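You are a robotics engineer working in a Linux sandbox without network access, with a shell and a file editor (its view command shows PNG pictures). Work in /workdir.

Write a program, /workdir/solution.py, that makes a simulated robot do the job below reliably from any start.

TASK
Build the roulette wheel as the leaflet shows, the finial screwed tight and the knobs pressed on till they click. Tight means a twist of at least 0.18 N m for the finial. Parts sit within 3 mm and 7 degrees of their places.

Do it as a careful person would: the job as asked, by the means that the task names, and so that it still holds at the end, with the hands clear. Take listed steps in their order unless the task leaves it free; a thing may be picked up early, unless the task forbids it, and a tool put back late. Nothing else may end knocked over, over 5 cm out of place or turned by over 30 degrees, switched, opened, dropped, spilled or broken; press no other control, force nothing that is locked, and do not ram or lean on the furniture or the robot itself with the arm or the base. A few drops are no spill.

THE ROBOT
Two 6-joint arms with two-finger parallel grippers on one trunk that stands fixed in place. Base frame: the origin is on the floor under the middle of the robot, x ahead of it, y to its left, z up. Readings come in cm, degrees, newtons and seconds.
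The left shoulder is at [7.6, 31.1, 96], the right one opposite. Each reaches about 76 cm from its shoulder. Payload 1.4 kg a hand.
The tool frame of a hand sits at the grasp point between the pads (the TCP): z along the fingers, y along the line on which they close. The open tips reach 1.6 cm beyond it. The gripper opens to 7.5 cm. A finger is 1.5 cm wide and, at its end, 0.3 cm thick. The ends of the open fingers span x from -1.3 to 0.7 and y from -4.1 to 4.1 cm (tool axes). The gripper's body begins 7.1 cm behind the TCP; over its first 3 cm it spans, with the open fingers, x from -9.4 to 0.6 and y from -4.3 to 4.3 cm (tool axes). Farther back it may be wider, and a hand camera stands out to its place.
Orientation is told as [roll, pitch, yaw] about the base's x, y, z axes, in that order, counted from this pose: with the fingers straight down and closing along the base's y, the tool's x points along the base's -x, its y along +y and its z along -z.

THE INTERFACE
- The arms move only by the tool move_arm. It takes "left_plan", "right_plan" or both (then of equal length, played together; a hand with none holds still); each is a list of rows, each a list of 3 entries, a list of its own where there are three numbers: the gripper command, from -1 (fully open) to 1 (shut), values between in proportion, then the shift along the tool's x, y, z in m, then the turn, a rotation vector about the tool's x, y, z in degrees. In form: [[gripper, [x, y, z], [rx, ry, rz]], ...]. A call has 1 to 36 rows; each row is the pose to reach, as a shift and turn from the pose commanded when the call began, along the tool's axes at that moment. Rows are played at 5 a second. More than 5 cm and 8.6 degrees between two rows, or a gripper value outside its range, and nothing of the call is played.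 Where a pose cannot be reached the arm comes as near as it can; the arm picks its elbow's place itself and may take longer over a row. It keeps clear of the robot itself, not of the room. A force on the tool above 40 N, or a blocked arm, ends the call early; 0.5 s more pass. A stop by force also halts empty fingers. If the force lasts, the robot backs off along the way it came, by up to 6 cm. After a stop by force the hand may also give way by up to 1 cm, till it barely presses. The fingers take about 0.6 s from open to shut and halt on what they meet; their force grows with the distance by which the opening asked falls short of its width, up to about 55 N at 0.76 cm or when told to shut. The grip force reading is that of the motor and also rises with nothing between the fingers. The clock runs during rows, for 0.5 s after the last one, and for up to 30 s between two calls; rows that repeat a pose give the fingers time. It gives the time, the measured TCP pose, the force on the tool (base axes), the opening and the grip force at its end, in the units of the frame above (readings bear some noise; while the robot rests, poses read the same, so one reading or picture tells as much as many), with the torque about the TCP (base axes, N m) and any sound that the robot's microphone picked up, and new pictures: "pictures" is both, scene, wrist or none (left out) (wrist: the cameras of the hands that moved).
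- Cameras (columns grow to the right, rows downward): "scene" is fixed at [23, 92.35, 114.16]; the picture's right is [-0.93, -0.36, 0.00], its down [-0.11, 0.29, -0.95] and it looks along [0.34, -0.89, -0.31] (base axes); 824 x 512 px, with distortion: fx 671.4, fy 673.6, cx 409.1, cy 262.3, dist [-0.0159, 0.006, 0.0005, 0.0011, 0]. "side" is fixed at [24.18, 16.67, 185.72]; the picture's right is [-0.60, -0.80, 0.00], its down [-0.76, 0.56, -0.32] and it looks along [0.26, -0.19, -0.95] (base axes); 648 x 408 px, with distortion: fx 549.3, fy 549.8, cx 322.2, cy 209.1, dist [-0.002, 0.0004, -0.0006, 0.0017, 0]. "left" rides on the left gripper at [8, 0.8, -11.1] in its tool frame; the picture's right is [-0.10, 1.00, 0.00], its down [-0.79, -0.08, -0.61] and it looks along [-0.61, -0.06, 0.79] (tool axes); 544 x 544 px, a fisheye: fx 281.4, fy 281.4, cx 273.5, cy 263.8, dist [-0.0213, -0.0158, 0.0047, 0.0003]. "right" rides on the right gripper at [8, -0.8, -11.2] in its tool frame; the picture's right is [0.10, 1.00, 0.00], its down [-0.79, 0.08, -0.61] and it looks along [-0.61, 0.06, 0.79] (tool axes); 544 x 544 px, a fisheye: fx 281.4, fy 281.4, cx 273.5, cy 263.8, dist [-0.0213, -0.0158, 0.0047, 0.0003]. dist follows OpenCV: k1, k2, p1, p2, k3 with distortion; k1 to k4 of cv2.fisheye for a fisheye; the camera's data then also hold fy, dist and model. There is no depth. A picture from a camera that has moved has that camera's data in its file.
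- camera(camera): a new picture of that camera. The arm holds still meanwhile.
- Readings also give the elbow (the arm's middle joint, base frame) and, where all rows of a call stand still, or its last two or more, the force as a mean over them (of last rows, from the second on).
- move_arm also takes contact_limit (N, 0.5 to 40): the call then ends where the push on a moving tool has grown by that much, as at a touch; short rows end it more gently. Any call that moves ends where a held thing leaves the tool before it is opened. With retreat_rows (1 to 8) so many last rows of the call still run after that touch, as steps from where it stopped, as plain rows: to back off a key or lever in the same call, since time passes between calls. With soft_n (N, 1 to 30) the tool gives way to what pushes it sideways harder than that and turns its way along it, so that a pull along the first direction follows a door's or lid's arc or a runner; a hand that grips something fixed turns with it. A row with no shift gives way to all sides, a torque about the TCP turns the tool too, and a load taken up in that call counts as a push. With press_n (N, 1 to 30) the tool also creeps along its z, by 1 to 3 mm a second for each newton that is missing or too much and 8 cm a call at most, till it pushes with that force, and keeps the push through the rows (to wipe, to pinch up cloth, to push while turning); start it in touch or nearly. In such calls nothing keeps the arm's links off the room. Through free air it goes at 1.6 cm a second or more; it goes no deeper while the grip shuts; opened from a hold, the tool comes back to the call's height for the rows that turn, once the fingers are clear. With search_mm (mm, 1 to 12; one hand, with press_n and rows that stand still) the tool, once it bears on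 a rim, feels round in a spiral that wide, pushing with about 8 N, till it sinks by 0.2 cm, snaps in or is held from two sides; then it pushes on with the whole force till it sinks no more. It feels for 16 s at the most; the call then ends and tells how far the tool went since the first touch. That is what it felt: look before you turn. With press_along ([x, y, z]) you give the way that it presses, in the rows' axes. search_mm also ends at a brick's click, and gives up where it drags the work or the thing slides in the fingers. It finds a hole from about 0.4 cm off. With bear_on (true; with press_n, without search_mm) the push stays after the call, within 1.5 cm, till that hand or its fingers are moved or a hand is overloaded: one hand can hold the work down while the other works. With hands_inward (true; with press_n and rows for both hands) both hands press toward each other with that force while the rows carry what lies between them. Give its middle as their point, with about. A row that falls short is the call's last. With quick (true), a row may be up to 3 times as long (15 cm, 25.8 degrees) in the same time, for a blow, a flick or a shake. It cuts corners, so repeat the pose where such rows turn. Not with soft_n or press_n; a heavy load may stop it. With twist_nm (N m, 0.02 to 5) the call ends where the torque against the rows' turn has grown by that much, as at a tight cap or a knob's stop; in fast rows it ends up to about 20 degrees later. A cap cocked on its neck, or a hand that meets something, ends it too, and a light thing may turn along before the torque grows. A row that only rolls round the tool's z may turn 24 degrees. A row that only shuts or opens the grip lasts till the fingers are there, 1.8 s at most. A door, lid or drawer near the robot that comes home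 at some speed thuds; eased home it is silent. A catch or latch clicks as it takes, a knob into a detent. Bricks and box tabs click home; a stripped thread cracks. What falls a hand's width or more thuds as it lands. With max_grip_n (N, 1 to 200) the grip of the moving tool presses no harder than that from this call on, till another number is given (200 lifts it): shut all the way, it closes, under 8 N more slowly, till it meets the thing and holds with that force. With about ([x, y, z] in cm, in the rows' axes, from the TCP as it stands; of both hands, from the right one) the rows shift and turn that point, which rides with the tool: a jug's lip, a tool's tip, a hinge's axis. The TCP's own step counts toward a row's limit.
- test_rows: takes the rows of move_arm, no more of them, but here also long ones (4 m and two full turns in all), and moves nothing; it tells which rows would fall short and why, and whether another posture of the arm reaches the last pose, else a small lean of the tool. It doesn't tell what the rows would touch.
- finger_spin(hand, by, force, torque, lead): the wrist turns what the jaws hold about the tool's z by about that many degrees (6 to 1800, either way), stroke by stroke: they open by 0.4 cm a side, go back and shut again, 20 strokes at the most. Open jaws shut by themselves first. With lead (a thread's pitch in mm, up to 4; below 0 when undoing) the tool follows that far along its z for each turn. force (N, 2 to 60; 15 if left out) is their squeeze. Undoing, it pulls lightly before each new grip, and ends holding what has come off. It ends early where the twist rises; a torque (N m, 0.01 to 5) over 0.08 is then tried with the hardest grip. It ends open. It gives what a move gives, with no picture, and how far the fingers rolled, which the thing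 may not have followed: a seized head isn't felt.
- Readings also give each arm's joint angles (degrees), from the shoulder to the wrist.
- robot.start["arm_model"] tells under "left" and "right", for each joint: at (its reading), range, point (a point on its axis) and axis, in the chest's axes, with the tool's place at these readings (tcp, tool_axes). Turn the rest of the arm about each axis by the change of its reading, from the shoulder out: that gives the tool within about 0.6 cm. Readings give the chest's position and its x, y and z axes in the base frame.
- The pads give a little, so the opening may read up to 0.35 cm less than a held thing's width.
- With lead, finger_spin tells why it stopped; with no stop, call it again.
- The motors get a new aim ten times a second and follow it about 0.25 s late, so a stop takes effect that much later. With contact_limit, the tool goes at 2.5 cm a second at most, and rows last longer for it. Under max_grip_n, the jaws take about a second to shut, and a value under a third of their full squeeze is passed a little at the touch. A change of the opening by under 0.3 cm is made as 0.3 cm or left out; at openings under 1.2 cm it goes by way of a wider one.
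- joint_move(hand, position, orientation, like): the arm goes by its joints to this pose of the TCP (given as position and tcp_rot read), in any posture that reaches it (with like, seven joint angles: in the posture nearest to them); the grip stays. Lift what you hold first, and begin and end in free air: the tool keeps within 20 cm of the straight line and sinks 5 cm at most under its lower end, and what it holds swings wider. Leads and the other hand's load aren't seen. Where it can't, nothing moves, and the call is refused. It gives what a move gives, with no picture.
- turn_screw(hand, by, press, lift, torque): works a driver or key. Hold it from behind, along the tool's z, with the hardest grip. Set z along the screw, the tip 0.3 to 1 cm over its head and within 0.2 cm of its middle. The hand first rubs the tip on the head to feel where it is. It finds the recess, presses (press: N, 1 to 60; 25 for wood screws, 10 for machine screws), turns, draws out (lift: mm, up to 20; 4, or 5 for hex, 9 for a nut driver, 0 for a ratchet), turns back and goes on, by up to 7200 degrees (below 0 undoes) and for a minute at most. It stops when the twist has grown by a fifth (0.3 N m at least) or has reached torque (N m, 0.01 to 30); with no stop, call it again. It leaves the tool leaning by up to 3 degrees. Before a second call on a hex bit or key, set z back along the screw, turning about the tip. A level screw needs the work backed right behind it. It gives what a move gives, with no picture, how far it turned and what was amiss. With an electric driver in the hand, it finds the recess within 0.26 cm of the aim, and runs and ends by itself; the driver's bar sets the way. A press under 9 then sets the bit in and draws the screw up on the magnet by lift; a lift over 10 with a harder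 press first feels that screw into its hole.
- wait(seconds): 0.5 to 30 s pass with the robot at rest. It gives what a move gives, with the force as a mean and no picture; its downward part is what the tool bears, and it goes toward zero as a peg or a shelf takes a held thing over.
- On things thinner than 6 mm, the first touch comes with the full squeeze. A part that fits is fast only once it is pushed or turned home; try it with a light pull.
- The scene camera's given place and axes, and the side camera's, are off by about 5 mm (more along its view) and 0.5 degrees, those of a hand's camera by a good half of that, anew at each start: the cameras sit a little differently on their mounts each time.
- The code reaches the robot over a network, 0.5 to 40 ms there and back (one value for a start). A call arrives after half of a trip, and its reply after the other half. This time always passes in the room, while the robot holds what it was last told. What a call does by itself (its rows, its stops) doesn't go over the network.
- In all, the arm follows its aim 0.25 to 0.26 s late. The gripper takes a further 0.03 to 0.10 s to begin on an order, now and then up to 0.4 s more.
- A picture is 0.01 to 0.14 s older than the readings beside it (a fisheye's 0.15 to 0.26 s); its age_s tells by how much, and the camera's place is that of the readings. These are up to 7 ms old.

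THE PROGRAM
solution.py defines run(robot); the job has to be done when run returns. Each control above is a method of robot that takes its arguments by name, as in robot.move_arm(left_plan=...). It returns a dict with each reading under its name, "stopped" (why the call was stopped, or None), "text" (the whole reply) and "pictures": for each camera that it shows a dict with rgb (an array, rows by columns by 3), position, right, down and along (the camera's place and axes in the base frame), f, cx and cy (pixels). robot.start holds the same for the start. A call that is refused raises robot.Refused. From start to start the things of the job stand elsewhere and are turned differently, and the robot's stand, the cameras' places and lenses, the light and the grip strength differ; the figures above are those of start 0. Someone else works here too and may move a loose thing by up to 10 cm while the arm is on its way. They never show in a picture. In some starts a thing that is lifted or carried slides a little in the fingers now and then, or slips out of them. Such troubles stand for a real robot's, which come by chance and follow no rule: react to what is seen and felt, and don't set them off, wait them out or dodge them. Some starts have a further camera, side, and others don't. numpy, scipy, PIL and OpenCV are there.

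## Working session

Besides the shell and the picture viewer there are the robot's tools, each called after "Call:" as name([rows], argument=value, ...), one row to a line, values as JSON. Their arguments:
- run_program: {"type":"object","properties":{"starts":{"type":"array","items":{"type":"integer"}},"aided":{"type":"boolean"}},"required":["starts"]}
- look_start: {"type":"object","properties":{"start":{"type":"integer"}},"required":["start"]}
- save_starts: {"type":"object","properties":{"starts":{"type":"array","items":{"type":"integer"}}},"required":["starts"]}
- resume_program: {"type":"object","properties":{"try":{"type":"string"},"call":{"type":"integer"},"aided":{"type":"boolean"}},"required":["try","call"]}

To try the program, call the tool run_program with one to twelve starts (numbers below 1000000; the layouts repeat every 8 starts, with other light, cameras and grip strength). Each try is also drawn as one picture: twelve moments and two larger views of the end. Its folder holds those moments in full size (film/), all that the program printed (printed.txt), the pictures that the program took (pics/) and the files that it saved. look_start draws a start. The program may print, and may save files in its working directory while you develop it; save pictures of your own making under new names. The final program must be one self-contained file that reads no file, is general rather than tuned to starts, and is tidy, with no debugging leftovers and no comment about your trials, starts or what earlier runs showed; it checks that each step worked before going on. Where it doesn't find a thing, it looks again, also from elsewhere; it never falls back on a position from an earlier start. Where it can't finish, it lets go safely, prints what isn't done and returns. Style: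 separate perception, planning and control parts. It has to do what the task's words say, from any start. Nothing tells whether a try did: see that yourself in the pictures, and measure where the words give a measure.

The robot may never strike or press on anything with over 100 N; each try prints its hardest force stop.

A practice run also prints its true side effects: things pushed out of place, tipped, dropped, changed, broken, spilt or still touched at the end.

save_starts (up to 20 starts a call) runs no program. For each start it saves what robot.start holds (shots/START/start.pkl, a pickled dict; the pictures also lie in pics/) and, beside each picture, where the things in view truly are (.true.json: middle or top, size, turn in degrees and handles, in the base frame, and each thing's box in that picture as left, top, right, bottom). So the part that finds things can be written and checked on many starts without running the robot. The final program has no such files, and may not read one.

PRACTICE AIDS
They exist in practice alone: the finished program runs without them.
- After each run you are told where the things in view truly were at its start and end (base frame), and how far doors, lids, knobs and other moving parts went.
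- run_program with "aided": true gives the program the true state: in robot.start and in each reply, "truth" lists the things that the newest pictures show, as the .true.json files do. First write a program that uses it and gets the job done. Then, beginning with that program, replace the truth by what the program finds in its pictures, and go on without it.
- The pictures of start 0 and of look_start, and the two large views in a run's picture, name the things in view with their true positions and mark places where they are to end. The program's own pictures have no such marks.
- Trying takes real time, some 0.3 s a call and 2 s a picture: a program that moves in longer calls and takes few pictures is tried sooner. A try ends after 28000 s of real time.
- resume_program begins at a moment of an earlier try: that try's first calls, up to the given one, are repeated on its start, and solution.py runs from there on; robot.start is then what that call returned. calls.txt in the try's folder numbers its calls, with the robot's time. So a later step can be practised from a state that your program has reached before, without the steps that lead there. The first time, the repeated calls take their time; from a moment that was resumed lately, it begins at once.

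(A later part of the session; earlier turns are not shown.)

View /workdir/m1.png

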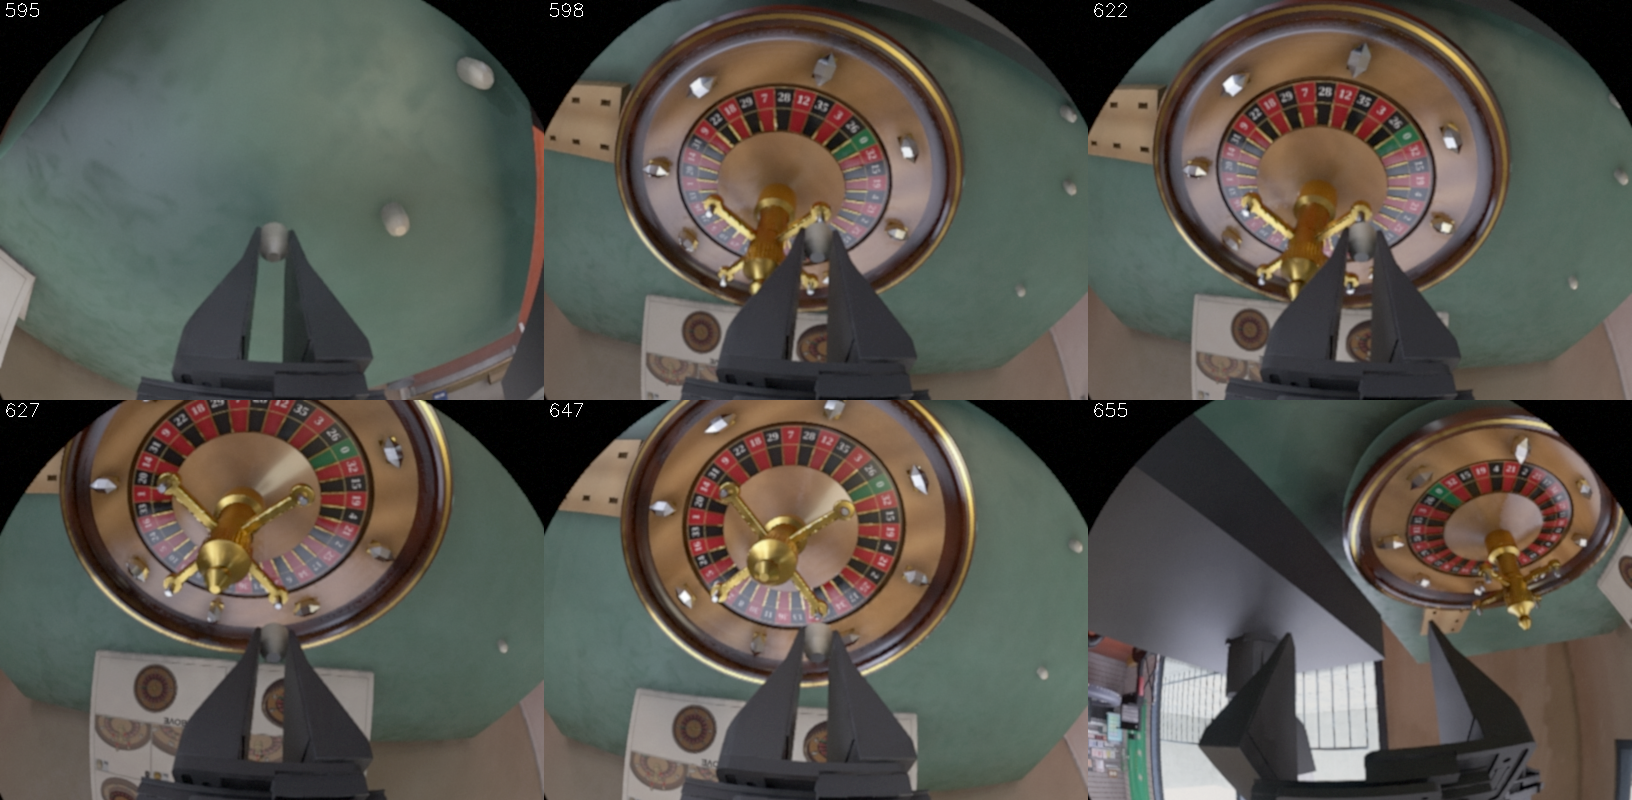

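```bash
cd /workdir; wc -l src/*; ls runs | tail -10; cat src/39_world.py
```

```text
    25 src/00_head.py
   280 src/10_geometry.py
   325 src/20_models.py
   233 src/30_vision.py
   205 src/35_calibration.py
   194 src/37_table.py
   135 src/39_world.py
   146 src/40_strays.py
   178 src/50_space.py
   243 src/52_grasps.py
   207 src/53_wheel.py
    74 src/55_views.py
   170 src/60_arm.py
   111 src/70_cell.py
    74 src/75_seeker.py
   196 src/80_fitter.py
   167 src/85_turner.py
   173 src/90_job.py
  3136 total
062_start262
062_start263
063_start264
063_start265
063_start266
063_start267
063_start268
063_start269
063_start270
063_start271
# ---- what is known, and keeping track of it ------------------------------------------

class Missing(Trouble):
    """A thing is not where it was believed to be."""

    def __init__(self, thing, how="is not where it was"):
        super().__init__(f"the {thing.kind.name} {how}")
        self.thing = thing


class World:
    """The table and the things on it. The wheel is the bowl with all that has been fitted to it."""

    def __init__(self):
        self.height, self.table = -np.inf, None
        self.bowl, self.things = None, []
        self.finial_tight = False
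        self.failed_poses = []

    @property
    def wheel(self):
        return [thing for thing in self.things if thing.root is self.bowl]

    def fitted(self, kind):
        return [thing for thing in self.wheel if thing.kind is kind]

    def loose(self, kind):
        return [thing for thing in self.things if thing.kind is kind and thing.root is not self.bowl]

    def still_to_fit(self):
        return [kind for kind in LEAFLET_ORDER for _ in range(len(kind.seats) - len(self.fitted(kind)))]

    def is_filled(self, kind, seat):
        return any(apart(seat, thing.place) < 1 for thing in self.fitted(kind))

    def open_seats(self, kind):
        return [Thing(kind, seat, base) for base in self.fitted(kind.base)
                for seat in kind.seats if not self.is_filled(kind, seat)]

    def empty_holes(self):
        """The holes of the tray that have no deflector."""
        return [Thing(A_DEFLECTOR, hole, tray) for tray in self.loose(A_TRAY) for hole in TRAY_HOLES
                if all(part.on is not tray or apart(part.place, hole) > 1 for part in self.loose(A_DEFLECTOR))]

    def homes(self, kind):
        return self.open_seats(kind) + (self.empty_holes() if kind is A_DEFLECTOR else [])

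    def filled(self, kind):
        """The numbers of the seats that have got a part of a kind."""
        return tuple(k for k, seat in enumerate(kind.seats) if self.is_filled(kind, seat))

    def blockers(self, thing):
        """The shapes that may hide a thing."""
        near = [other for other in self.things if other is not thing and other.kind is not A_STRANGER
                and length(other.point - thing.point) < other.kind.shape.extent + thing.kind.shape.extent + 8]
        if thing is self.bowl:
            near = [other for other in near if other.kind is not A_DEFLECTOR]
        return [(other.kind.shape, other.pose, -0.05 if other is thing.on else 0.03) for other in near]

    def take_stock(self, shots):
        """Maps the table anew and lists what stands on it beside the wheel."""
        if len(shots) < 3:
            raise Trouble("the table cannot be looked over")
        wheel, wanted, views = self.wheel, self.still_to_fit(), [shot.view() for shot in shots]
        self.table = TableMap(views, self.height, wheel)
        found = find_things(self.table, views, wheel, wanted)
        trays = [thing for thing in found if thing.kind is A_TRAY]
        holes = [part.place for part in self.loose(A_DEFLECTOR) if part.on] if self.loose(A_TRAY) else TRAY_HOLES
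        for old, new in zip(self.loose(A_TRAY), trays):
            new.place = upright(new.point, yaw_of(old.pose) + wrapped(yaw_of(new.pose) - yaw_of(old.pose), math.pi))
        self.things = wheel + found + [Thing(A_DEFLECTOR, hole, tray) for tray in trays for hole in holes
                                       if A_DEFLECTOR in wanted]
        note("stock", [(thing.kind.name[:3], *thing.point[:2].round(1).tolist()) for thing in found])


class Tracker:
    """The pose of a thing, made surer by every view in which it is found."""

    DRIFT = spread(0.03, 0.03, 0.1 * DEG, 0.1 * DEG)

    def __init__(self, world, thing, doubt, pose=None):
        self.world, self.thing, self.doubt = world, thing, doubt
        self.pose = thing.pose if pose is None else pose
        self.sightings = 0

    def match(self, view, blockers, yaws):
        if self.thing is self.world.bowl:
            return fit_bowl(view, self.world.filled(A_DEFLECTOR), self.pose, self.doubt, blockers)
        return locate(view, self.thing.looks, self.pose, self.doubt, blockers, yaws)

    def update(self, view, yaws=(0.0,), quiet=False):
        """Gives False if the thing should show in the view and does not; a faint match only bears out earlier ones."""
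        blockers, self.doubt = self.world.blockers(self.thing), self.doubt + self.DRIFT
        if Outline(view, self.thing.looks, self.pose, blockers).share < 0.15:
            note("hidden", self.thing.kind.name, quiet=quiet)
            return True
        match = self.match(view, blockers, yaws)
        note("see", self.thing.kind.name, match.score, match.share, step_between(self.pose, match.pose) / np.repeat([1, DEG], 3), quiet=quiet)
        if match.score < (0.65 if self.thing is self.world.bowl else 0.7):
            faint = match.score > 0.52 or match.share < 0.3 or behind_plate(view.eye, self.pose[:3, 3])
            return faint and self.sightings > 0
        self.pose, self.doubt = match.pose, np.linalg.inv(np.linalg.inv(self.doubt) + match.information)
        self.sightings += 1
        return True


@dataclass
class Grip:
    """A part in a hand, gripped across some width. taken is its place in the hand at first, pose as last seen."""
    kind: Kind
    width: float
    taken: np.ndarray
    pose: np.ndarray
    home: Thing
    setbacks: int = 0

    def update(self, view):
        """Looks for the part between the fingers, where it may have slid; gives False if it is not to be seen there."""
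        expected, axes, shape = view.hand @ self.taken, view.hand[:3, :3], self.home.looks
        if Outline(view, shape, expected).share < 0.15:
            return True
        firm = locate(view, shape, expected, spread_in(axes, [0.1, 0.1, 0.1, 1 * DEG, 2 * DEG, 1 * DEG]))
        note("held", firm.score, firm.share, step_between(self.taken, inverse(view.hand) @ firm.pose) / np.repeat([1, DEG], 3))
        doubt = spread_in(axes, [0.25, 0.05, 0.25, 1 * DEG, 5 * DEG, 1 * DEG]) + spread(0, 0.3, 0, 0)
        starts = [nudged(expected, np.r_[0, 0, 0, turn * DEG * axes[:, 1]]) for turn in (0, -10, 10)]
        slid = [locate(view, shape, start, doubt) for start in starts if firm.score < 0.8]
        better = [match for match, odds in zip(slid, (0.12, 0.16, 0.16)) if match.score > firm.score + odds]
        match = max([firm] + better, key=lambda match: match.score)
        if match.score < 0.6:
            return False
        self.pose = inverse(view.hand) @ match.pose
        if match is not firm or length(match.pose[:3, 3] - expected[:3, 3]) > 0.2:
            note("SLID", match.score, match.share, step_between(self.taken, self.pose) / np.repeat([1, DEG], 3))
            self.taken = self.pose
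        return True
```

```bash
cd /workdir; cat src/70_cell.py src/75_seeker.py src/80_fitter.py
```

```text
class Cell:
    """The two arms, how they get about, and how they look round."""

    def __init__(self, robot):
        self.link, self.world = Link(robot), World()
        self.arms = [Arm(self.link, side) for side in SIDES]
        self.arms[0].other, self.arms[1].other = self.arms[::-1]
        self.surveys = 0

    def travel(self, arm, pose, floor=0.0):
        space, arm.lag = Space(self.world, arm, floor=floor, margin=0.3), 0.3 * arm.lag
        path = space.route(arm.hand, pose, max(arm.gap, arm.opening), arm.grip)
        arm.follow(path, 3.0 if arm.grip else 4.5)

    def go(self, arm, pose, opening=None, floor=0.0, within=0.6):
        """Brings a hand to a pose, with the other arm out of the way, and opens it there as wanted."""
        self.park(arm.other, floor)
        self.travel(arm, pose, floor)
        arm.opening = arm.opening if opening is None else opening
        arm.settle(pose, within, within)

    def park(self, arm, floor=0.0):
        if not arm.parked:
            lean = np.clip(hand_lean(arm.hand) if arm.grip else 0, 5 * DEG, 40 * DEG)
            self.travel(arm, parking_pose(arm.model.base, lean), floor)
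            arm.parked = True

    def rise(self, arm, height):
        arm.settle(Space(self.world, arm).highest(arm.hand, height), 0.6, 0.6)

    def get_clear(self, arm):
        """Stops a hand pushing and raises it off the work; if that cannot be, it steps to where there is most room."""
        try:
            arm.relax()
            if not arm.grip and arm.opening == 0 and arm.gap > 0.3:
                arm.set_grip(arm.gap + 1.5)
            if arm.hand[2, 3] < self.world.height + 17:
                self.rise(arm, 4)
        except Missing:
            raise
        except Trouble:
            arm.play([arm.aim_for(Space(self.world, arm).roomiest(arm.hand, arm.gap, arm.grip))])

    def shots_from(self, arm, poses, floor=0.0, openings=(OPEN, 5.5, 3.5)):
        """Takes a picture at each of some poses that the hand can get to."""
        for pose, opening in zip(poses, itertools.cycle(openings)):
            try:
                self.go(arm, pose, opening, floor, within=np.inf)
            except Trouble:
                note("no shot", sys.exc_info()[1])
                continue
            yield arm.shoot()

    def overview(self):
        self.surveys += 1
        return [shot for arm in self.arms if not arm.grip
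                for shot in self.shots_from(arm, survey_poses(arm.model.base, self.surveys - 1))]

    def survey(self):
        """Looks over the table with both hands and learns the arms' errors from the bowl."""
        for arm in sorted(self.arms, key=lambda arm: abs(arm.hand[1, 3])):
            self.park(arm)
        shots, sightings = [], []
        while not sightings:
            if self.surveys == 3:
                raise Trouble("the bowl is nowhere to be seen")
            shots = self.overview()
            for arm in self.arms:
                arm.model.sight_fingers([shot for shot in shots if shot.model is arm.model])
            sightings = list(filter(None, map(sight_bowl, shots)))
        self.learn(shots, sightings)
        for arm in self.arms:
            poses = calibration_poses(Space(self.world, arm, floor=11), self.world.bowl.pose, 6)
            for shot in self.shots_from(arm, poses, floor=11):
                shots.append(shot)
                sightings += filter(None, [sight_bowl(shot, self.world.bowl.pose)])
        if self.learn(shots, sightings) > 1:
            self.world.take_stock(self.overview())

    def learn(self, shots, sightings):
        """Sets up the arms' models and the world anew; gives the number of places where the bowl has stood."""
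        result, world = calibrate_allowing_a_move(sightings), self.world
        for model, errors in result.errors.items():
            model.errors = errors
        world.bowl = Thing(A_BOWL, result.bowls[-1])
        world.height, world.things = world.bowl.point[2], [world.bowl]
        note("learn", len(sightings), result.cost, np.round(result.misfits, 1), world.bowl.point, yaw_of(world.bowl.pose) / DEG, len(result.bowls))
        for arm in self.arms:
            arm.model.cloth = cloth_round([shot.view() for shot in shots if shot.model is arm.model], world.bowl.pose)
        world.take_stock(shots)
        return len(result.bowls)

    def find_bowl(self, shots):
        """Takes the bowl's pose from the first of some shots that shows it well; gives False if none does."""
        bowl = self.world.bowl
        for shot in shots:
            sighting = sight_bowl(shot, bowl.pose, self.world.filled(A_DEFLECTOR))
            if sighting and length(sighting.bowl[:3, 3] - shot.view().eye) < 48:
                note("bowl", step_between(bowl.pose, sighting.bowl) / np.repeat([1, DEG], 3))
                bowl.place = upright((*sighting.bowl[:2, 3], self.world.height), yaw_of(sighting.bowl))
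                return True
        return False

    def seek_bowl(self):
        """Looks for the bowl from above its last place, with a free hand, and then from farther off."""
        for arm in sorted(self.arms, key=lambda arm: length(self.world.bowl.point - arm.model.base)):
            if not arm.grip:
                poses = calibration_poses(Space(self.world, arm, floor=13), self.world.bowl.pose, 3)
                if self.find_bowl(self.shots_from(arm, poses + survey_poses(arm.model.base, 0), floor=13)):
                    return
        raise Trouble("the bowl is nowhere to be seen")
class Seeker:
    """Finds a part that has fallen or been moved, however it lies, and lists it again."""

    def __init__(self, cell):
        self.cell, self.world = cell, cell.world

    def views(self, point, poses_for, floor=0.0):
        """Views from the poses that a function gives for an arm's space; the nearer arm is asked first."""
        views = []
        for arm in sorted(self.cell.arms, key=lambda arm: length(point - arm.model.base)):
            if len(views) < 2:
                poses = poses_for(Space(self.world, arm, floor=floor))
                views += [shot.view() for shot in self.cell.shots_from(arm, poses, floor, openings=[OPEN])]
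        return views

    def examine(self, kind, spot, earlier):
        """Looks closely at a spot; gives the part that may be there, and how well that fits what is seen."""
        world = self.world
        homes = [home for home in world.homes(kind) if apart(home.pose, frame(spot)) < 1.5]
        guess = homes[0] if homes else Thing(kind, frame(spot))
        close = self.views(spot, lambda space: close_poses(space, guess, 3, partial(looks_down_on, world, spot=spot)))
        views = views_down_on(world, [*close, *earlier], spot)
        keep_dev(world, views, spot, kind)
        if homes and is_at_home(world, views, guess):
            return Thing(kind, guess.pose) if kind is A_KNOB else guess, 1.0
        return fit_stray(world, views, kind, spot)

    def found_among(self, kind, spots, earlier=()):
        """Examines spots in turn and lists the part where it fits best; gives False if it is at none of them."""
        part, score = None, 0.77
        for spot in itertools.islice(spots, 5):
            part, score = max((part, score), self.examine(kind, spot, earlier), key=lambda fit: fit[1])
            if score > 0.8:
                break
        if part:
            self.world.things = [part] + [thing for thing in self.world.things
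                                          if thing.kind is not A_STRANGER or apart(thing.pose, part.pose) > 3]
        return part is not None

    def found_round(self, kind, point):
        """Looks first in a seat that is close to a point, and then from above at all that is round about."""
        world = self.world
        if self.found_among(kind, [home.point for home in world.homes(kind) if apart(home.pose, frame(point)) < 2]):
            return True
        middle = np.r_[point[:2], world.height]
        views = self.views(point, lambda space: overhead_poses(space, middle), floor=5)
        keep_dev(world, views, point, kind)
        return self.found_among(kind, likely_spots(world, views, kind, point), views)

    def take_stock(self):
        shots = self.cell.overview()
        self.cell.find_bowl(shots)
        self.world.take_stock(shots)

    def find(self, kind, point):
        """Seeks a part round the point where it was last, and then everywhere."""
        world = self.world
        if kind in (A_ROTOR, A_CROSS) and apart(frame(point), world.bowl.pose) > 15:
            self.take_stock()
            if world.loose(kind):
                return
        if not self.found_round(kind, point):
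            self.search_table(kind)

    def search_table(self, kind):
        """Seeks the parts of a kind all over the table, and then in the bowl and on the tray."""
        world = self.world
        self.take_stock()
        if len(world.loose(kind)) >= world.still_to_fit().count(kind):
            return
        if self.found_among(kind, [stranger.point for stranger in world.loose(A_STRANGER)]):
            return
        if not any(self.found_round(kind, thing.point) for thing in [world.bowl] + world.loose(A_TRAY)):
            raise Trouble(f"the {kind.name} is nowhere to be seen")
class Fitter:
    """Takes parts and puts them down or into their seats, checking each step."""

    RUBS = ((0.1, 0.3, 1.0), (0.3, 0.5, 1.0), (0.5, 0.7, 1.0), (0.7, 0.2, 2.0), (0.3, 0.9, 3.0))
    PROBES = ((0.07, 0), (0.22, 0), (-0.1, 0), (0.07, 0.17), (0.07, -0.17))

    def __init__(self, cell):
        self.cell, self.world = cell, cell.world

    def look(self, arm, *trackers, yaws=(0.0,)):
        """Takes a picture, and finds in it what the hand holds and the tracked things."""
        shot = arm.shoot()
        if arm.grip:
            if not arm.grip.update(shot.view(past_load=False)):
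                raise Trouble(f"the {arm.grip.kind.name} sits askew in the fingers")
            shot.load = (arm.grip.kind.shape, arm.grip.pose)
        view = shot.view()
        for tracker in trackers:
            if not tracker.update(view, yaws):
                raise Missing(tracker.thing)
            tracker.thing.found_at(tracker.pose)
        return view

    def approach(self, grasp):
        """Brings the open hand round a loose part, looking as it comes down."""
        arm, part = grasp.arm, grasp.thing
        space = Space(self.world, arm, part, without=[part], margin=0)
        tracker = Tracker(self.world, part, spread(0.7, 0.3, (3 if part.fallen else 0.4) * DEG, 4 * DEG))
        if behind_plate(arm.model.eye(raised(grasp.pose, 3)), part.point):
            for pose in close_poses(Space(self.world, arm), part, 2):
                self.cell.go(arm, pose, OPEN)
                self.look(arm, tracker)
        self.cell.go(arm, space.highest(grasp.pose, 5), grasp.hold.opening)
        if part.on:
            view = self.look(arm, Tracker(self.world, part.on, tracker.doubt))
            tracker = Tracker(self.world, part, spread(0.2, 0.15, 0.6 * DEG, 3 * DEG))
            if not tracker.update(view):
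                raise Missing(part)
            part.found_at(tracker.pose)
        else:
            self.look(arm, tracker)
        if not tracker.sightings:
            raise Missing(part)
        arm.settle(space.highest(grasp.pose, min(part.kind.height - part.kind.tip_height, 2) + 0.5), 0.25, 0.4)
        self.look(arm, tracker)
        arm.settle(grasp.pose)
        self.look(arm, tracker)

    def take(self, grasp):
        """Closes the hand on a loose part and lifts it; a grip that is not as it should be is taken anew."""
        arm, part, kind, hold = grasp.arm, grasp.thing, grasp.thing.kind, grasp.hold
        for allowed in (0.3, 0.4, 0.6):
            self.approach(grasp)
            arm.set_grip(0)
            note("closed", kind.name, arm.gap, step_between(grasp.pose, arm.hand)[:3])
            gap_is_right = abs(arm.gap - kind.gap + kind.width - hold.width) < 0.3
            if gap_is_right and abs(arm.hand[2, 3] - grasp.pose[2, 3]) < allowed:
                break
            arm.set_grip(hold.opening)
        else:
            self.cell.rise(arm, 3)
            raise Missing(part)
        held = inverse(arm.hand) @ part.pose
        held[1, 3] = 0
        self.world.things.remove(part)
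        arm.grip = Grip(kind, hold.width, held, held, part)
        self.cell.rise(arm, 2)
        self.look(arm)

    def let_go(self, arm, thing):
        """Opens the hand, leaving a thing behind, and draws back a little."""
        opening, arm.grip = arm.grip.width + 1.4, None
        self.world.things.append(thing)
        arm.relax()
        arm.set_grip(opening)
        self.cell.rise(arm, min(thing.kind.height - thing.kind.tip_height, 2) + 1)

    @staticmethod
    def hand_for(grasp, place):
        """The hand's pose that has its part, as it truly sits in the fingers, at a place."""
        hold = inverse(grasp.arm.grip.pose)
        turn = wrapped(hand_yaw(grasp.hold.pose) - hand_yaw(hold))
        if grasp.thing.kind is A_DEFLECTOR and grasp.thing.on:
            turn = round(turn / math.pi) * math.pi
        return place @ upright((0, 0, 0), turn) @ hold

    def put(self, grasp):
        if grasp.thing.on is None:
            self.set_down(grasp)
        else:
            self.seat(grasp)

    def set_down(self, grasp):
        """Puts the held part on the table."""
        arm, place = grasp.arm, grasp.thing
        self.cell.go(arm, raised(self.hand_for(grasp, place.pose), 2))
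        arm.grip.update(arm.shoot().view(past_load=False))
        pose = self.hand_for(grasp, place.pose)
        arm.settle(raised(pose, 0.9), 0.2, 0.3)
        arm.feel(line_between(raised(pose, 0.9), raised(pose, -0.6), 0.17), 0, place.point)
        left_at = arm.hand @ arm.grip.pose
        note("set down", place.kind.name, step_between(place.pose, left_at)[:3], tilt_of(left_at) / DEG)
        if tilt_of(place.pose) < 1.5 * RIGHTS_ITSELF:
            left_at = upright(left_at[:3, 3] - (place.point[2] - self.world.height) * UP, yaw_of(left_at))
        self.let_go(arm, Thing(place.kind, left_at))

    def seat(self, grasp):
        """Lowers the held part into its seat, lets go, and sees that it sits there."""
        arm, seat, kind = grasp.arm, grasp.thing, grasp.thing.kind
        spins = np.array([0, -8, 8, -16, 16] if kind is A_KNOB else [0]) * DEG
        tracker = Tracker(self.world, seat.on, spread(0.5, 0.3, 0.4 * DEG, (4 if kind is A_KNOB else 2) * DEG))

        def hand():
            mouth = tracker.pose @ raised(seat.place, kind.entry)
            return self.hand_for(grasp, upright(mouth[:3, 3] - kind.entry * UP, yaw_of(mouth)))

        self.cell.go(arm, Space(self.world, arm).highest(hand(), kind.entry + (3.3 if kind is A_DEFLECTOR else 2.2)))
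        self.look(arm, tracker, yaws=spins)
        for ahead, aside in self.PROBES if kind is A_KNOB else [(0, 0)] * (3 if kind is A_DEFLECTOR else 1):
            arm.settle(raised(hand(), kind.entry + 0.7), 0.15, 0.3)
            self.look(arm, tracker, yaws=spins)
            pose = self.enter(arm, shifted(hand(), rot_z(hand_yaw(hand())) @ (ahead, aside, 0)), kind)
            if pose is not None:
                break
            tracker.doubt = tracker.doubt + spread(0.05, 0.05, 0.2 * DEG, (4 if kind is A_KNOB else 1) * DEG)
        else:
            raise Trouble(f"the {kind.name} does not go into its seat")
        if kind is A_KNOB:
            self.click_on(arm, pose, seat)
        elif kind is A_FINIAL:
            self.start_thread(arm, pose, seat)
        yaw = yaw_of(arm.hand @ arm.grip.pose) - yaw_of(seat.on.pose)
        part = Thing(kind, seat.place if kind is A_DEFLECTOR else upright(seat.place[:3, 3], yaw), seat.on)
        self.let_go(arm, part)
        if kind is not A_KNOB:
            self.confirm(arm, part, tracker)

    def enter(self, arm, pose, kind):
        """Feels the held part down to a pose; where it stands on a rim or jams, it is rubbed round till it sinks.

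        Gives the pose at which it went in, or None.
        """
        point, rubs = (pose @ arm.grip.pose)[:3, 3], list(self.RUBS[:{A_KNOB: 1, A_DEFLECTOR: 3}.get(kind)])
        arm.settle(raised(pose, kind.entry + 0.45), 0.1, 0.3)
        arm.feel(line_between(raised(pose, kind.entry + 0.45), raised(pose, kind.entry - 0.5), 0.12), 0, point)
        before = np.inf
        while (height := arm.hand[2, 3] - pose[2, 3]) > min(0.27, 0.45 * kind.entry):
            note("enter", kind.name, height, arm.hand[:2, 3] - pose[:2, 3], len(rubs))
            if height < kind.entry - 0.6:
                pose = shifted(pose, (arm.hand[:3, 3] - pose[:3, 3]) * (1, 1, 0))
            if height < min(before - 0.25, kind.entry - 0.3):
                arm.feel(line_between(raised(pose, height), raised(pose, max(height - 1.5, -0.1)), 0.17), 1.0, point)
            elif rubs:
                first, last, push = rubs.pop(0)
                arm.feel(spiral(raised(pose, height - 0.2), first, last), push, point)
            elif height < min(0.5, 0.42 * kind.entry):
                break
            else:
                return None
            before = height
        note("entered", kind.name, height, arm.hand[:2, 3] - pose[:2, 3], len(rubs))
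        return shifted(pose, (arm.hand[:3, 3] - pose[:3, 3]) * (1, 1, 0))

    def click_on(self, arm, pose, seat):
        """Presses the held knob on till it clicks, going with the rotor as that tips."""
        link, rotor = self.cell.link, seat.on.on
        strength, link.sounds = arm.model.strength(pose, seat.point), ""
        for force, share in zip((3, 6, 9, 13, 16, 19, 22, 25), (0, 0.45, 1, 1, 1, 1, 1, 1)):
            if "snap" not in link.sounds and force < strength + 3:
                tipped = rotor_tipped(rotor, seat.point, share * ROTOR_PLAY)
                arm.press(tipped @ pose, -min(force, strength) * tipped[:3, 2], carry(tipped, seat.point))
                note("press", force, strength, step_between(pose, arm.hand) / np.repeat([1, DEG], 3), link.sounds)
        arm.press(tipped @ pose, -3 * UP, seat.point)
        arm.press(pose, 0 * UP, seat.point)
        if "snap" not in link.sounds:
            raise Trouble("a knob does not click on")

    def start_thread(self, arm, pose, seat):
        """Gives the finial its first part of a turn before it is let go."""
        space = Space(self.world, arm, seat)
        poses = [swung(raised(pose, -0.35), seat.point, -turn * DEG) for turn in range(6, 121, 6)]
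        poses = list(itertools.takewhile(lambda pose: space.room(raised(pose, 0.35), 3.8, reserve=4 * DEG) > 0, poses))
        arm.play([arm.aim_for(pose) for pose in poses + poses[-1:] * 2])

    def confirm(self, arm, part, tracker):
        """Sees that a part that has been let go sits in its seat; if that is in doubt, it has to be sought."""
        view = arm.shoot().view()
        tracker.doubt = tracker.doubt + spread(0.1, 0.1, 0.3 * DEG, 0.5 * DEG)
        tracker.update(view)
        expected = tracker.pose @ part.place
        match = locate(view, part.kind.shape, expected, spread(0.1, 0.3, 3 * DEG, 3 * DEG), self.world.blockers(part))
        step = step_between(expected, match.pose)
        note("confirm", part.kind.name, match.score, match.share, step / np.repeat([1, DEG], 3))
        if match.score < 0.65 or length(step[:3]) > 0.5 or length(step[3:5]) > 7 * DEG:
            self.world.things.remove(part)
            raise Missing(Thing(part.kind, part.pose), "does not seem to sit in its seat")
```

```bash
cd /workdir; cat src/85_turner.py src/90_job.py; cat src/00_head.py
```

```text
class Turner:
    """Turns the finial, the rotor by it, and the bowl by its rim."""

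    def __init__(self, cell, fitter):
        self.cell, self.world, self.fitter = cell, cell.world, fitter
        self.idle_twist, self.tries = 0.0, 0

    def surround(self, arm, finial, yaw, lean, tipped=np.eye(4)):
        """Brings the open hand round the finial; gives a function from the hand's yaw to its pose there."""
        tracker = Tracker(self.world, finial, spread(0.4, 0.3, 0.8 * DEG, 1 * DEG), tipped @ finial.pose)

        def hand(yaw):
            return frame(tracker.pose[:3, 3], tipped[:3, :3]) @ grasp_pose(A_FINIAL, np.eye(4), yaw, lean)

        space = Space(self.world, arm)
        self.cell.travel(arm, space.highest(hand(yaw), 4.5))
        arm.opening = A_FINIAL.opening + 0.4
        for rise in (4, 1.6, 0):
            arm.settle(space.highest(hand(yaw), rise), 0.12 + 0.1 * rise, 0.15 + 0.1 * rise)
            if not tracker.update(arm.shoot().view()):
                raise Missing(finial)
        return hand, tracker

    @staticmethod
    def grip_finial(arm):
        arm.set_grip(0)
        if abs(arm.gap - A_FINIAL.gap) > 0.3:
            raise Trouble("the fingers have missed the finial")

    def run_down(self, finial):
        """Screws the finial down stroke by stroke, until it must be seated and the rotor turns with it."""
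        stroke = plan_stroke(self.world, self.cell.arms, finial, 130 * DEG)
        arm, ends, twists = stroke.arm, [], []
        note("stroke", arm.side, stroke.lean / DEG, stroke.first / DEG, stroke.last / DEG)
        self.cell.park(arm.other)
        hand, tracker = self.surround(arm, finial, stroke.last, stroke.lean)
        for yaw in (stroke.last, stroke.first):
            arm.follow([hand(between) for between in np.linspace(hand_yaw(arm.hand), yaw, 30)], 2)
            arm.settle(hand(yaw))
            tracker.doubt = tracker.doubt + spread(0.12, 0.04, 0.3 * DEG, 0.1 * DEG)
            tracker.update(arm.shoot().view())
            ends.append(np.r_[yaw, tracker.pose[:3, 3]])
        finial.found_at(tracker.pose)
        steps = np.linspace(ends[1], ends[0], 2 + int(stroke.span / (7.5 * DEG)))
        start = finial.place[2, 3]

        def aims(rows, push=0.0):
            height = finial.place[2, 3] - start - push
            poses = [grasp_pose(A_FINIAL, frame(row[1:] + height * UP), row[0], stroke.lean) for row in rows]
            return [arm.aim_for(pose) for pose in poses]

        turns = (start - FINIAL_TIGHT) / THREAD_PITCH + 1.3
        for _ in range(math.ceil(turns * 2 * math.pi / stroke.span)):
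            self.grip_finial(arm)
            arm.play(aims([*steps, steps[-1]], push=0.3))
            twists.append(arm.twist)
            note("stroke", arm.twist, arm.gap, step_between(hand(stroke.last), arm.hand) / np.repeat([1, DEG], 3))
            lowest = max(FINIAL_TIGHT, finial.place[2, 3] - THREAD_PITCH * stroke.span / (2 * math.pi))
            finial.place = raised(finial.place, lowest - finial.place[2, 3])
            arm.play(aims(steps[-1:]))
            arm.set_grip(A_FINIAL.opening)
            arm.play(aims([*steps[::-1], steps[0]]))
        self.idle_twist = max(0.0, float(np.median(twists)))
        self.cell.rise(arm, 4)

    def tighten(self, finial):
        """Tightens the finial while the other hand holds the rotor down on the bowl."""
        stroke = plan_stroke(self.world, self.cell.arms, finial, 100 * DEG)
        brakes, self.tries = plan_brakes(self.world, stroke, finial), self.tries + 1
        if not brakes:
            raise Trouble("the other hand cannot hold the rotor")
        brake = brakes[3 * (self.tries - 1) % len(brakes)]
        worker, helper, rotor = stroke.arm, stroke.arm.other, finial.on
        self.cell.go(helper, raised(brake.pose, 3), 0)
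        seen = Tracker(self.world, rotor, spread(0.6, 0.3, 0.4 * DEG, 1 * DEG))
        if not seen.update(helper.shoot().view()):
            raise Missing(rotor)
        shift = seen.pose[:3, 3] - rotor.point
        pose, point, tipped = shifted(brake.pose, shift), brake.point + shift, rotor_tipped(rotor, brake.point)
        helper.settle(raised(pose, 0.7), 0.2, 0.3)
        forces = np.linspace(0, brake.strength, 5)
        for force in forces[1:]:
            helper.press(raised(pose, -0.4), -force * UP, point)
        note("braking", forces[-1], step_between(pose, helper.hand) / np.repeat([1, DEG], 3))
        try:
            self.world.finial_tight = self.twist_home(finial, brake.stroke, tipped)
            self.cell.rise(worker, 4)
            self.cell.park(worker)
        finally:
            for force in forces[2::-1]:
                helper.press(pose, -force * UP, point)
        self.cell.rise(helper, 3)
        if not self.world.finial_tight:
            raise Trouble("the finial does not come tight")

    def twist_home(self, finial, stroke, tipped):
        """Turns in small steps until the twist is well above what is asked; gives False if it never is."""
        arm, yaws = stroke.arm, np.arange(stroke.first, stroke.last - 0.01, -5 * DEG)
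        hand, _ = self.surround(arm, finial, stroke.first, stroke.lean, tipped)
        for earlier_strokes in range(5):
            arm.settle(hand(stroke.first))
            self.grip_finial(arm)
            twists = [0.0]
            for yaw in yaws[1:]:
                arm.play([arm.aim_for(hand(yaw))] * 3)
                twists.append(arm.twist - self.idle_twist)
                if ample := np.mean(twists[-3:]) > 0.29 or twists[-1] > 0.42:
                    break
            note("twists", self.idle_twist, np.array(twists))
            arm.relax()
            arm.set_grip(A_FINIAL.opening + 0.4)
            if ample or (earlier_strokes and np.median(twists[-7:]) > 0.21):
                return True
            arm.follow([hand(back) for back in yaws[::-1]], 2)
        return False

    def spin(self, finial, angle):
        """Spins the rotor clockwise by its tight finial."""
        stroke = plan_stroke(self.world, self.cell.arms, finial, angle)
        arm, cross = stroke.arm, self.world.fitted(A_CROSS)[0]
        note("spin", arm.side, angle / DEG, stroke.span / DEG, stroke.lean / DEG)
        self.cell.park(arm.other)
        hand, _ = self.surround(arm, finial, stroke.first, stroke.lean)
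        self.grip_finial(arm)
        arm.follow([hand(yaw) for yaw in np.linspace(stroke.first, stroke.last, 30)], 2)
        arm.set_grip(A_FINIAL.opening)
        cross.place = swung(cross.place, cross.place[:3, 3], -stroke.span)
        self.cell.rise(arm, 4)

    def find_cross(self):
        """Sees how the cross, with the knobs that it has so far, is turned."""
        cross, shape = self.world.fitted(A_CROSS)[0], cross_with_knobs(self.world.filled(A_KNOB))
        arm = min(self.cell.arms, key=lambda arm: length(cross.point - arm.model.base))
        doubt, blockers = spread(0.4, 0.3, 0.5 * DEG, 30 * DEG), as_blockers(self.world.fitted(A_FINIAL), 0.05)
        for pose in close_poses(Space(self.world, arm), cross, 4):
            self.cell.go(arm, pose, OPEN)
            view = arm.shoot().view()
            matches = [locate(view, shape, swung(cross.pose, cross.point, quarter * DEG), doubt, blockers,
                              np.arange(-45, 45, 5) * DEG) for quarter in (0, 90, 180, 270)]
            match = max(matches, key=lambda match: match.score + 0.04 * (match is matches[0]))
            note("cross", np.array([m.score for m in matches]), step_between(cross.pose, match.pose) / np.repeat([1, DEG], 3))
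            if match.score > 0.72:
                cross.found_at(match.pose)
                return
        raise Missing(self.world.bowl)

    def shift_bowl(self, shift):
        """Takes the bowl by its rim and slides it."""
        arm, bowl = shift.arm, self.world.bowl
        note("shift", arm.side, shift.bearing / DEG, shift.way, step_between(bowl.pose, shift.goal) / np.repeat([1, DEG], 3))
        tracker = Tracker(self.world, bowl, spread(0.5, 0.3, 0.4 * DEG, 2 * DEG))
        self.cell.go(arm, raised(rim_pose(bowl.pose, shift.bearing, shift.way), 3), RIM_OPENING)
        self.fitter.look(arm, tracker)
        pose = rim_pose(bowl.pose, shift.bearing, shift.way)
        hold = inverse(bowl.pose) @ pose
        arm.settle(pose, 0.25, 0.25)
        arm.set_grip(0)
        if not 1.5 < arm.gap < 2.5:
            raise Trouble("the fingers have missed the bowl's rim")
        goal = shifted(shift.goal, (bowl.point[2] - shift.goal[2, 3]) * UP)
        arm.follow([place @ hold for place in line_between(bowl.pose, goal, 0.5, 2 * DEG)], 0.8)
        arm.relax()
        arm.set_grip(RIM_OPENING)
        moved = arm.hand @ inverse(hold)
        bowl.place = upright((*moved[:2, 3], self.world.height), yaw_of(moved))
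        self.cell.rise(arm, 4)
        self.cell.seek_bowl()
class Job:
    """Builds the wheel in the leaflet's order, and picks up the thread again after a setback."""

    MOST_SETBACKS, MOST_SHIFTS = 20, 10

    def __init__(self, robot):
        self.cell = Cell(robot)
        self.world, self.arms = self.cell.world, self.cell.arms
        self.fitter = Fitter(self.cell)
        self.turner, self.seeker = Turner(self.cell, self.fitter), Seeker(self.cell)
        self.setbacks = self.shifts = 0
        self.cross_seen = False

    def build(self):
        if self.world.bowl is None:
            self.cell.survey()
        trouble = None
        while self.world.still_to_fit() or not self.world.finial_tight:
            mark(self)
            try:
                if trouble:
                    trouble, cause = None, trouble
                    self.recover(cause)
                self.advance()
            except Trouble as new:
                note("TROUBLE", new, where())
                trouble, self.setbacks = new, self.setbacks + 1
                if self.setbacks > self.MOST_SETBACKS:
                    raise

    def advance(self):
        """Does the next piece of work."""
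        kind = (self.world.still_to_fit() + [A_KNOB])[0]
        holder = next((arm for arm in self.arms if arm.grip), None)
        if holder:
            self.finish_carry(holder)
        elif kind is not A_DEFLECTOR and not middle_is_handy(self.world, self.arms) and self.draw_bowl_in():
            pass
        elif kind is A_KNOB and not self.world.finial_tight:
            self.screw()
        elif kind is not A_KNOB or self.present_pin():
            self.fetch(kind)

    def fetch(self, kind):
        """Takes a loose part toward its seat, unless the bowl has to be moved or the part stood up first."""
        loose = self.world.loose(kind)
        if not loose:
            return self.seeker.search_table(kind)
        plan = plan_carry(self.world, self.arms, kind, 0.5)
        if kind is A_DEFLECTOR and plan.cost > FAIR_COST and any(part.on for part in loose) and self.turn_slots_near():
            return
        if not plan.take:
            plan = cheapest(plan_righting(self.world, self.arms, part) for part in loose if part.fallen)
        if not plan.take:
            plan = plan_carry(self.world, self.arms, kind, -0.05)
        if not plan.take:
            return self.make_room(loose[0])
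        note("PLAN", kind.name, plan.take.arm.side, "%.1f" % plan.cost, "lean %.0f yaws %.0f %.0f" % (hand_lean(plan.take.pose) / DEG, hand_yaw(plan.take.pose) / DEG, hand_yaw(plan.put.pose) / DEG), plan.take.thing.point[:2], plan.put.thing.point)
        self.attempt(self.fitter.take, plan.take)
        self.attempt(self.fitter.put, plan.put)

    def attempt(self, action, grasp):
        """Takes or puts a part; a pose of the hand at which that fails is shunned from then on."""
        try:
            action(grasp)
        except Trouble:
            self.world.failed_poses.append(grasp.pose)
            raise

    def finish_carry(self, arm):
        """Brings a part that is already in a hand to a seat, or else back to where it can be gripped anew."""
        grip, tries = arm.grip, arm.grip.setbacks
        grip.setbacks += 1
        seats = self.world.open_seats(grip.kind) if tries < 2 and not grip.home.fallen else []
        places = bare_places(self.world, grip.home, [arm], arm.hand[:3, 3], 12)
        for choice in (seats, [grip.home] if grip.home.on and tries < 3 else [], places[tries % 3::3], [grip.home]):
            grasp = plan_put(self.world, arm, choice)
            if grasp:
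                return self.attempt(self.fitter.put, grasp)
        raise Trouble(f"there is no place to put the {grip.kind.name}")

    def shift_bowl(self, awkwardness, turns):
        shift = plan_shift(self.world, self.arms, awkwardness, turns) if self.shifts < self.MOST_SHIFTS else None
        if shift:
            self.shifts += 1
            self.turner.shift_bowl(shift)
        return shift is not None

    def turn_slots_near(self):
        part = self.world.loose(A_DEFLECTOR)[0]
        arm = min(self.arms, key=lambda arm: length(part.root.point - arm.model.base))
        return self.shift_bowl(slots_awkwardness(arm, self.world.open_seats(A_DEFLECTOR)), np.arange(-60, 61, 15) * DEG)

    def worker(self):
        """The arm that is nearer to the bowl and to the knobs."""
        points = [knob.point for knob in self.world.loose(A_KNOB)] + [self.world.bowl.point] * 4
        return min(self.arms, key=lambda arm: length(np.mean(points, axis=0) - arm.model.base))

    def draw_bowl_in(self):
        return self.shift_bowl(middle_awkwardness(self.worker()), np.array([0, -15, 15]) * DEG)

    def make_room(self, part):
        """Slides the bowl away from a part that cannot be taken as it lies close beside it."""
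        beside = 15 < apart(part.pose, self.world.bowl.pose) < 24
        if not (beside and self.shift_bowl(crowding(part, self.worker()), np.array([0, -15, 15]) * DEG)):
            raise Missing(part, "is where no arm can take it from")

    def screw(self):
        finial, self.cross_seen = self.world.fitted(A_FINIAL)[0], False
        if finial.place[2, 3] > FINIAL_TIGHT + 0.01:
            self.turner.run_down(finial)
        elif self.turner.tries < 2 or not self.draw_bowl_in():
            self.turner.tighten(finial)

    def present_pin(self):
        """Gives True once the cross has been seen with an empty pin where a hand can press hard enough."""
        if not self.cross_seen:
            self.turner.find_cross()
            self.cross_seen = True
        angle = plan_spin(self.world, self.arms)
        if angle:
            self.cross_seen = False
            self.turner.spin(self.world.fitted(A_FINIAL)[0], angle)
        return not angle

    def back_off(self):
        """Takes both hands off the work; a part that is held stays held."""
        for arm in sorted(self.arms, key=lambda arm: -arm.hand[2, 3]):
            if not arm.parked:
                self.cell.get_clear(arm)

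    def recover(self, trouble):
        """Brings what is known up to date after a setback."""
        self.back_off()
        self.cross_seen = False
        if not isinstance(trouble, Missing):
            return
        thing = trouble.thing
        if thing.root is self.world.bowl:
            self.cell.seek_bowl()
        elif thing.kind is A_TRAY:
            self.seeker.take_stock()
        else:
            self.world.things = [other for other in self.world.things if other is not thing]
            self.seeker.find(thing.kind, thing.point)

    def stand_down(self):
        """Puts down what is held and takes the hands clear."""
        for arm in self.arms:
            for _ in range(2):
                try:
                    if arm.grip:
                        arm.grip.setbacks = 2
                        self.finish_carry(arm)
                    self.cell.park(arm)
                except Trouble:
                    with suppress(Trouble):
                        self.back_off()

    def left_undone(self):
        undone = [kind.name for kind in self.world.still_to_fit()]
        return undone + ["tightening the finial"] * (not self.world.finial_tight)


def run(robot):
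    job = Job(robot)
    try:
        job.build()
    except Trouble as trouble:
        print(f"Stopped, as {trouble}. Not done: {', '.join(job.left_undone())}.")
    else:
        print("The wheel is built.")
    job.stand_down()
"""Builds the roulette wheel with two arms, guided by the hand cameras.

Lengths are in cm and angles in radians; a pose is a 4 x 4 matrix in the base frame.
The file has five parts: geometry, models, perception, planning and control.
"""
import itertools
import math
import re
from contextlib import suppress
from dataclasses import dataclass, field
from functools import cached_property, lru_cache, partial

import cv2
import numpy as np
from scipy.optimize import linear_sum_assignment
from scipy.spatial import ConvexHull
from scipy.spatial.transform import Rotation

DEG = math.pi / 180
SIDES = ("left", "right")
AHEAD, UP = np.array([1.0, 0.0, 0.0]), np.array([0.0, 0.0, 1.0])


class Trouble(Exception):
    """A step cannot be done as things stand."""
```

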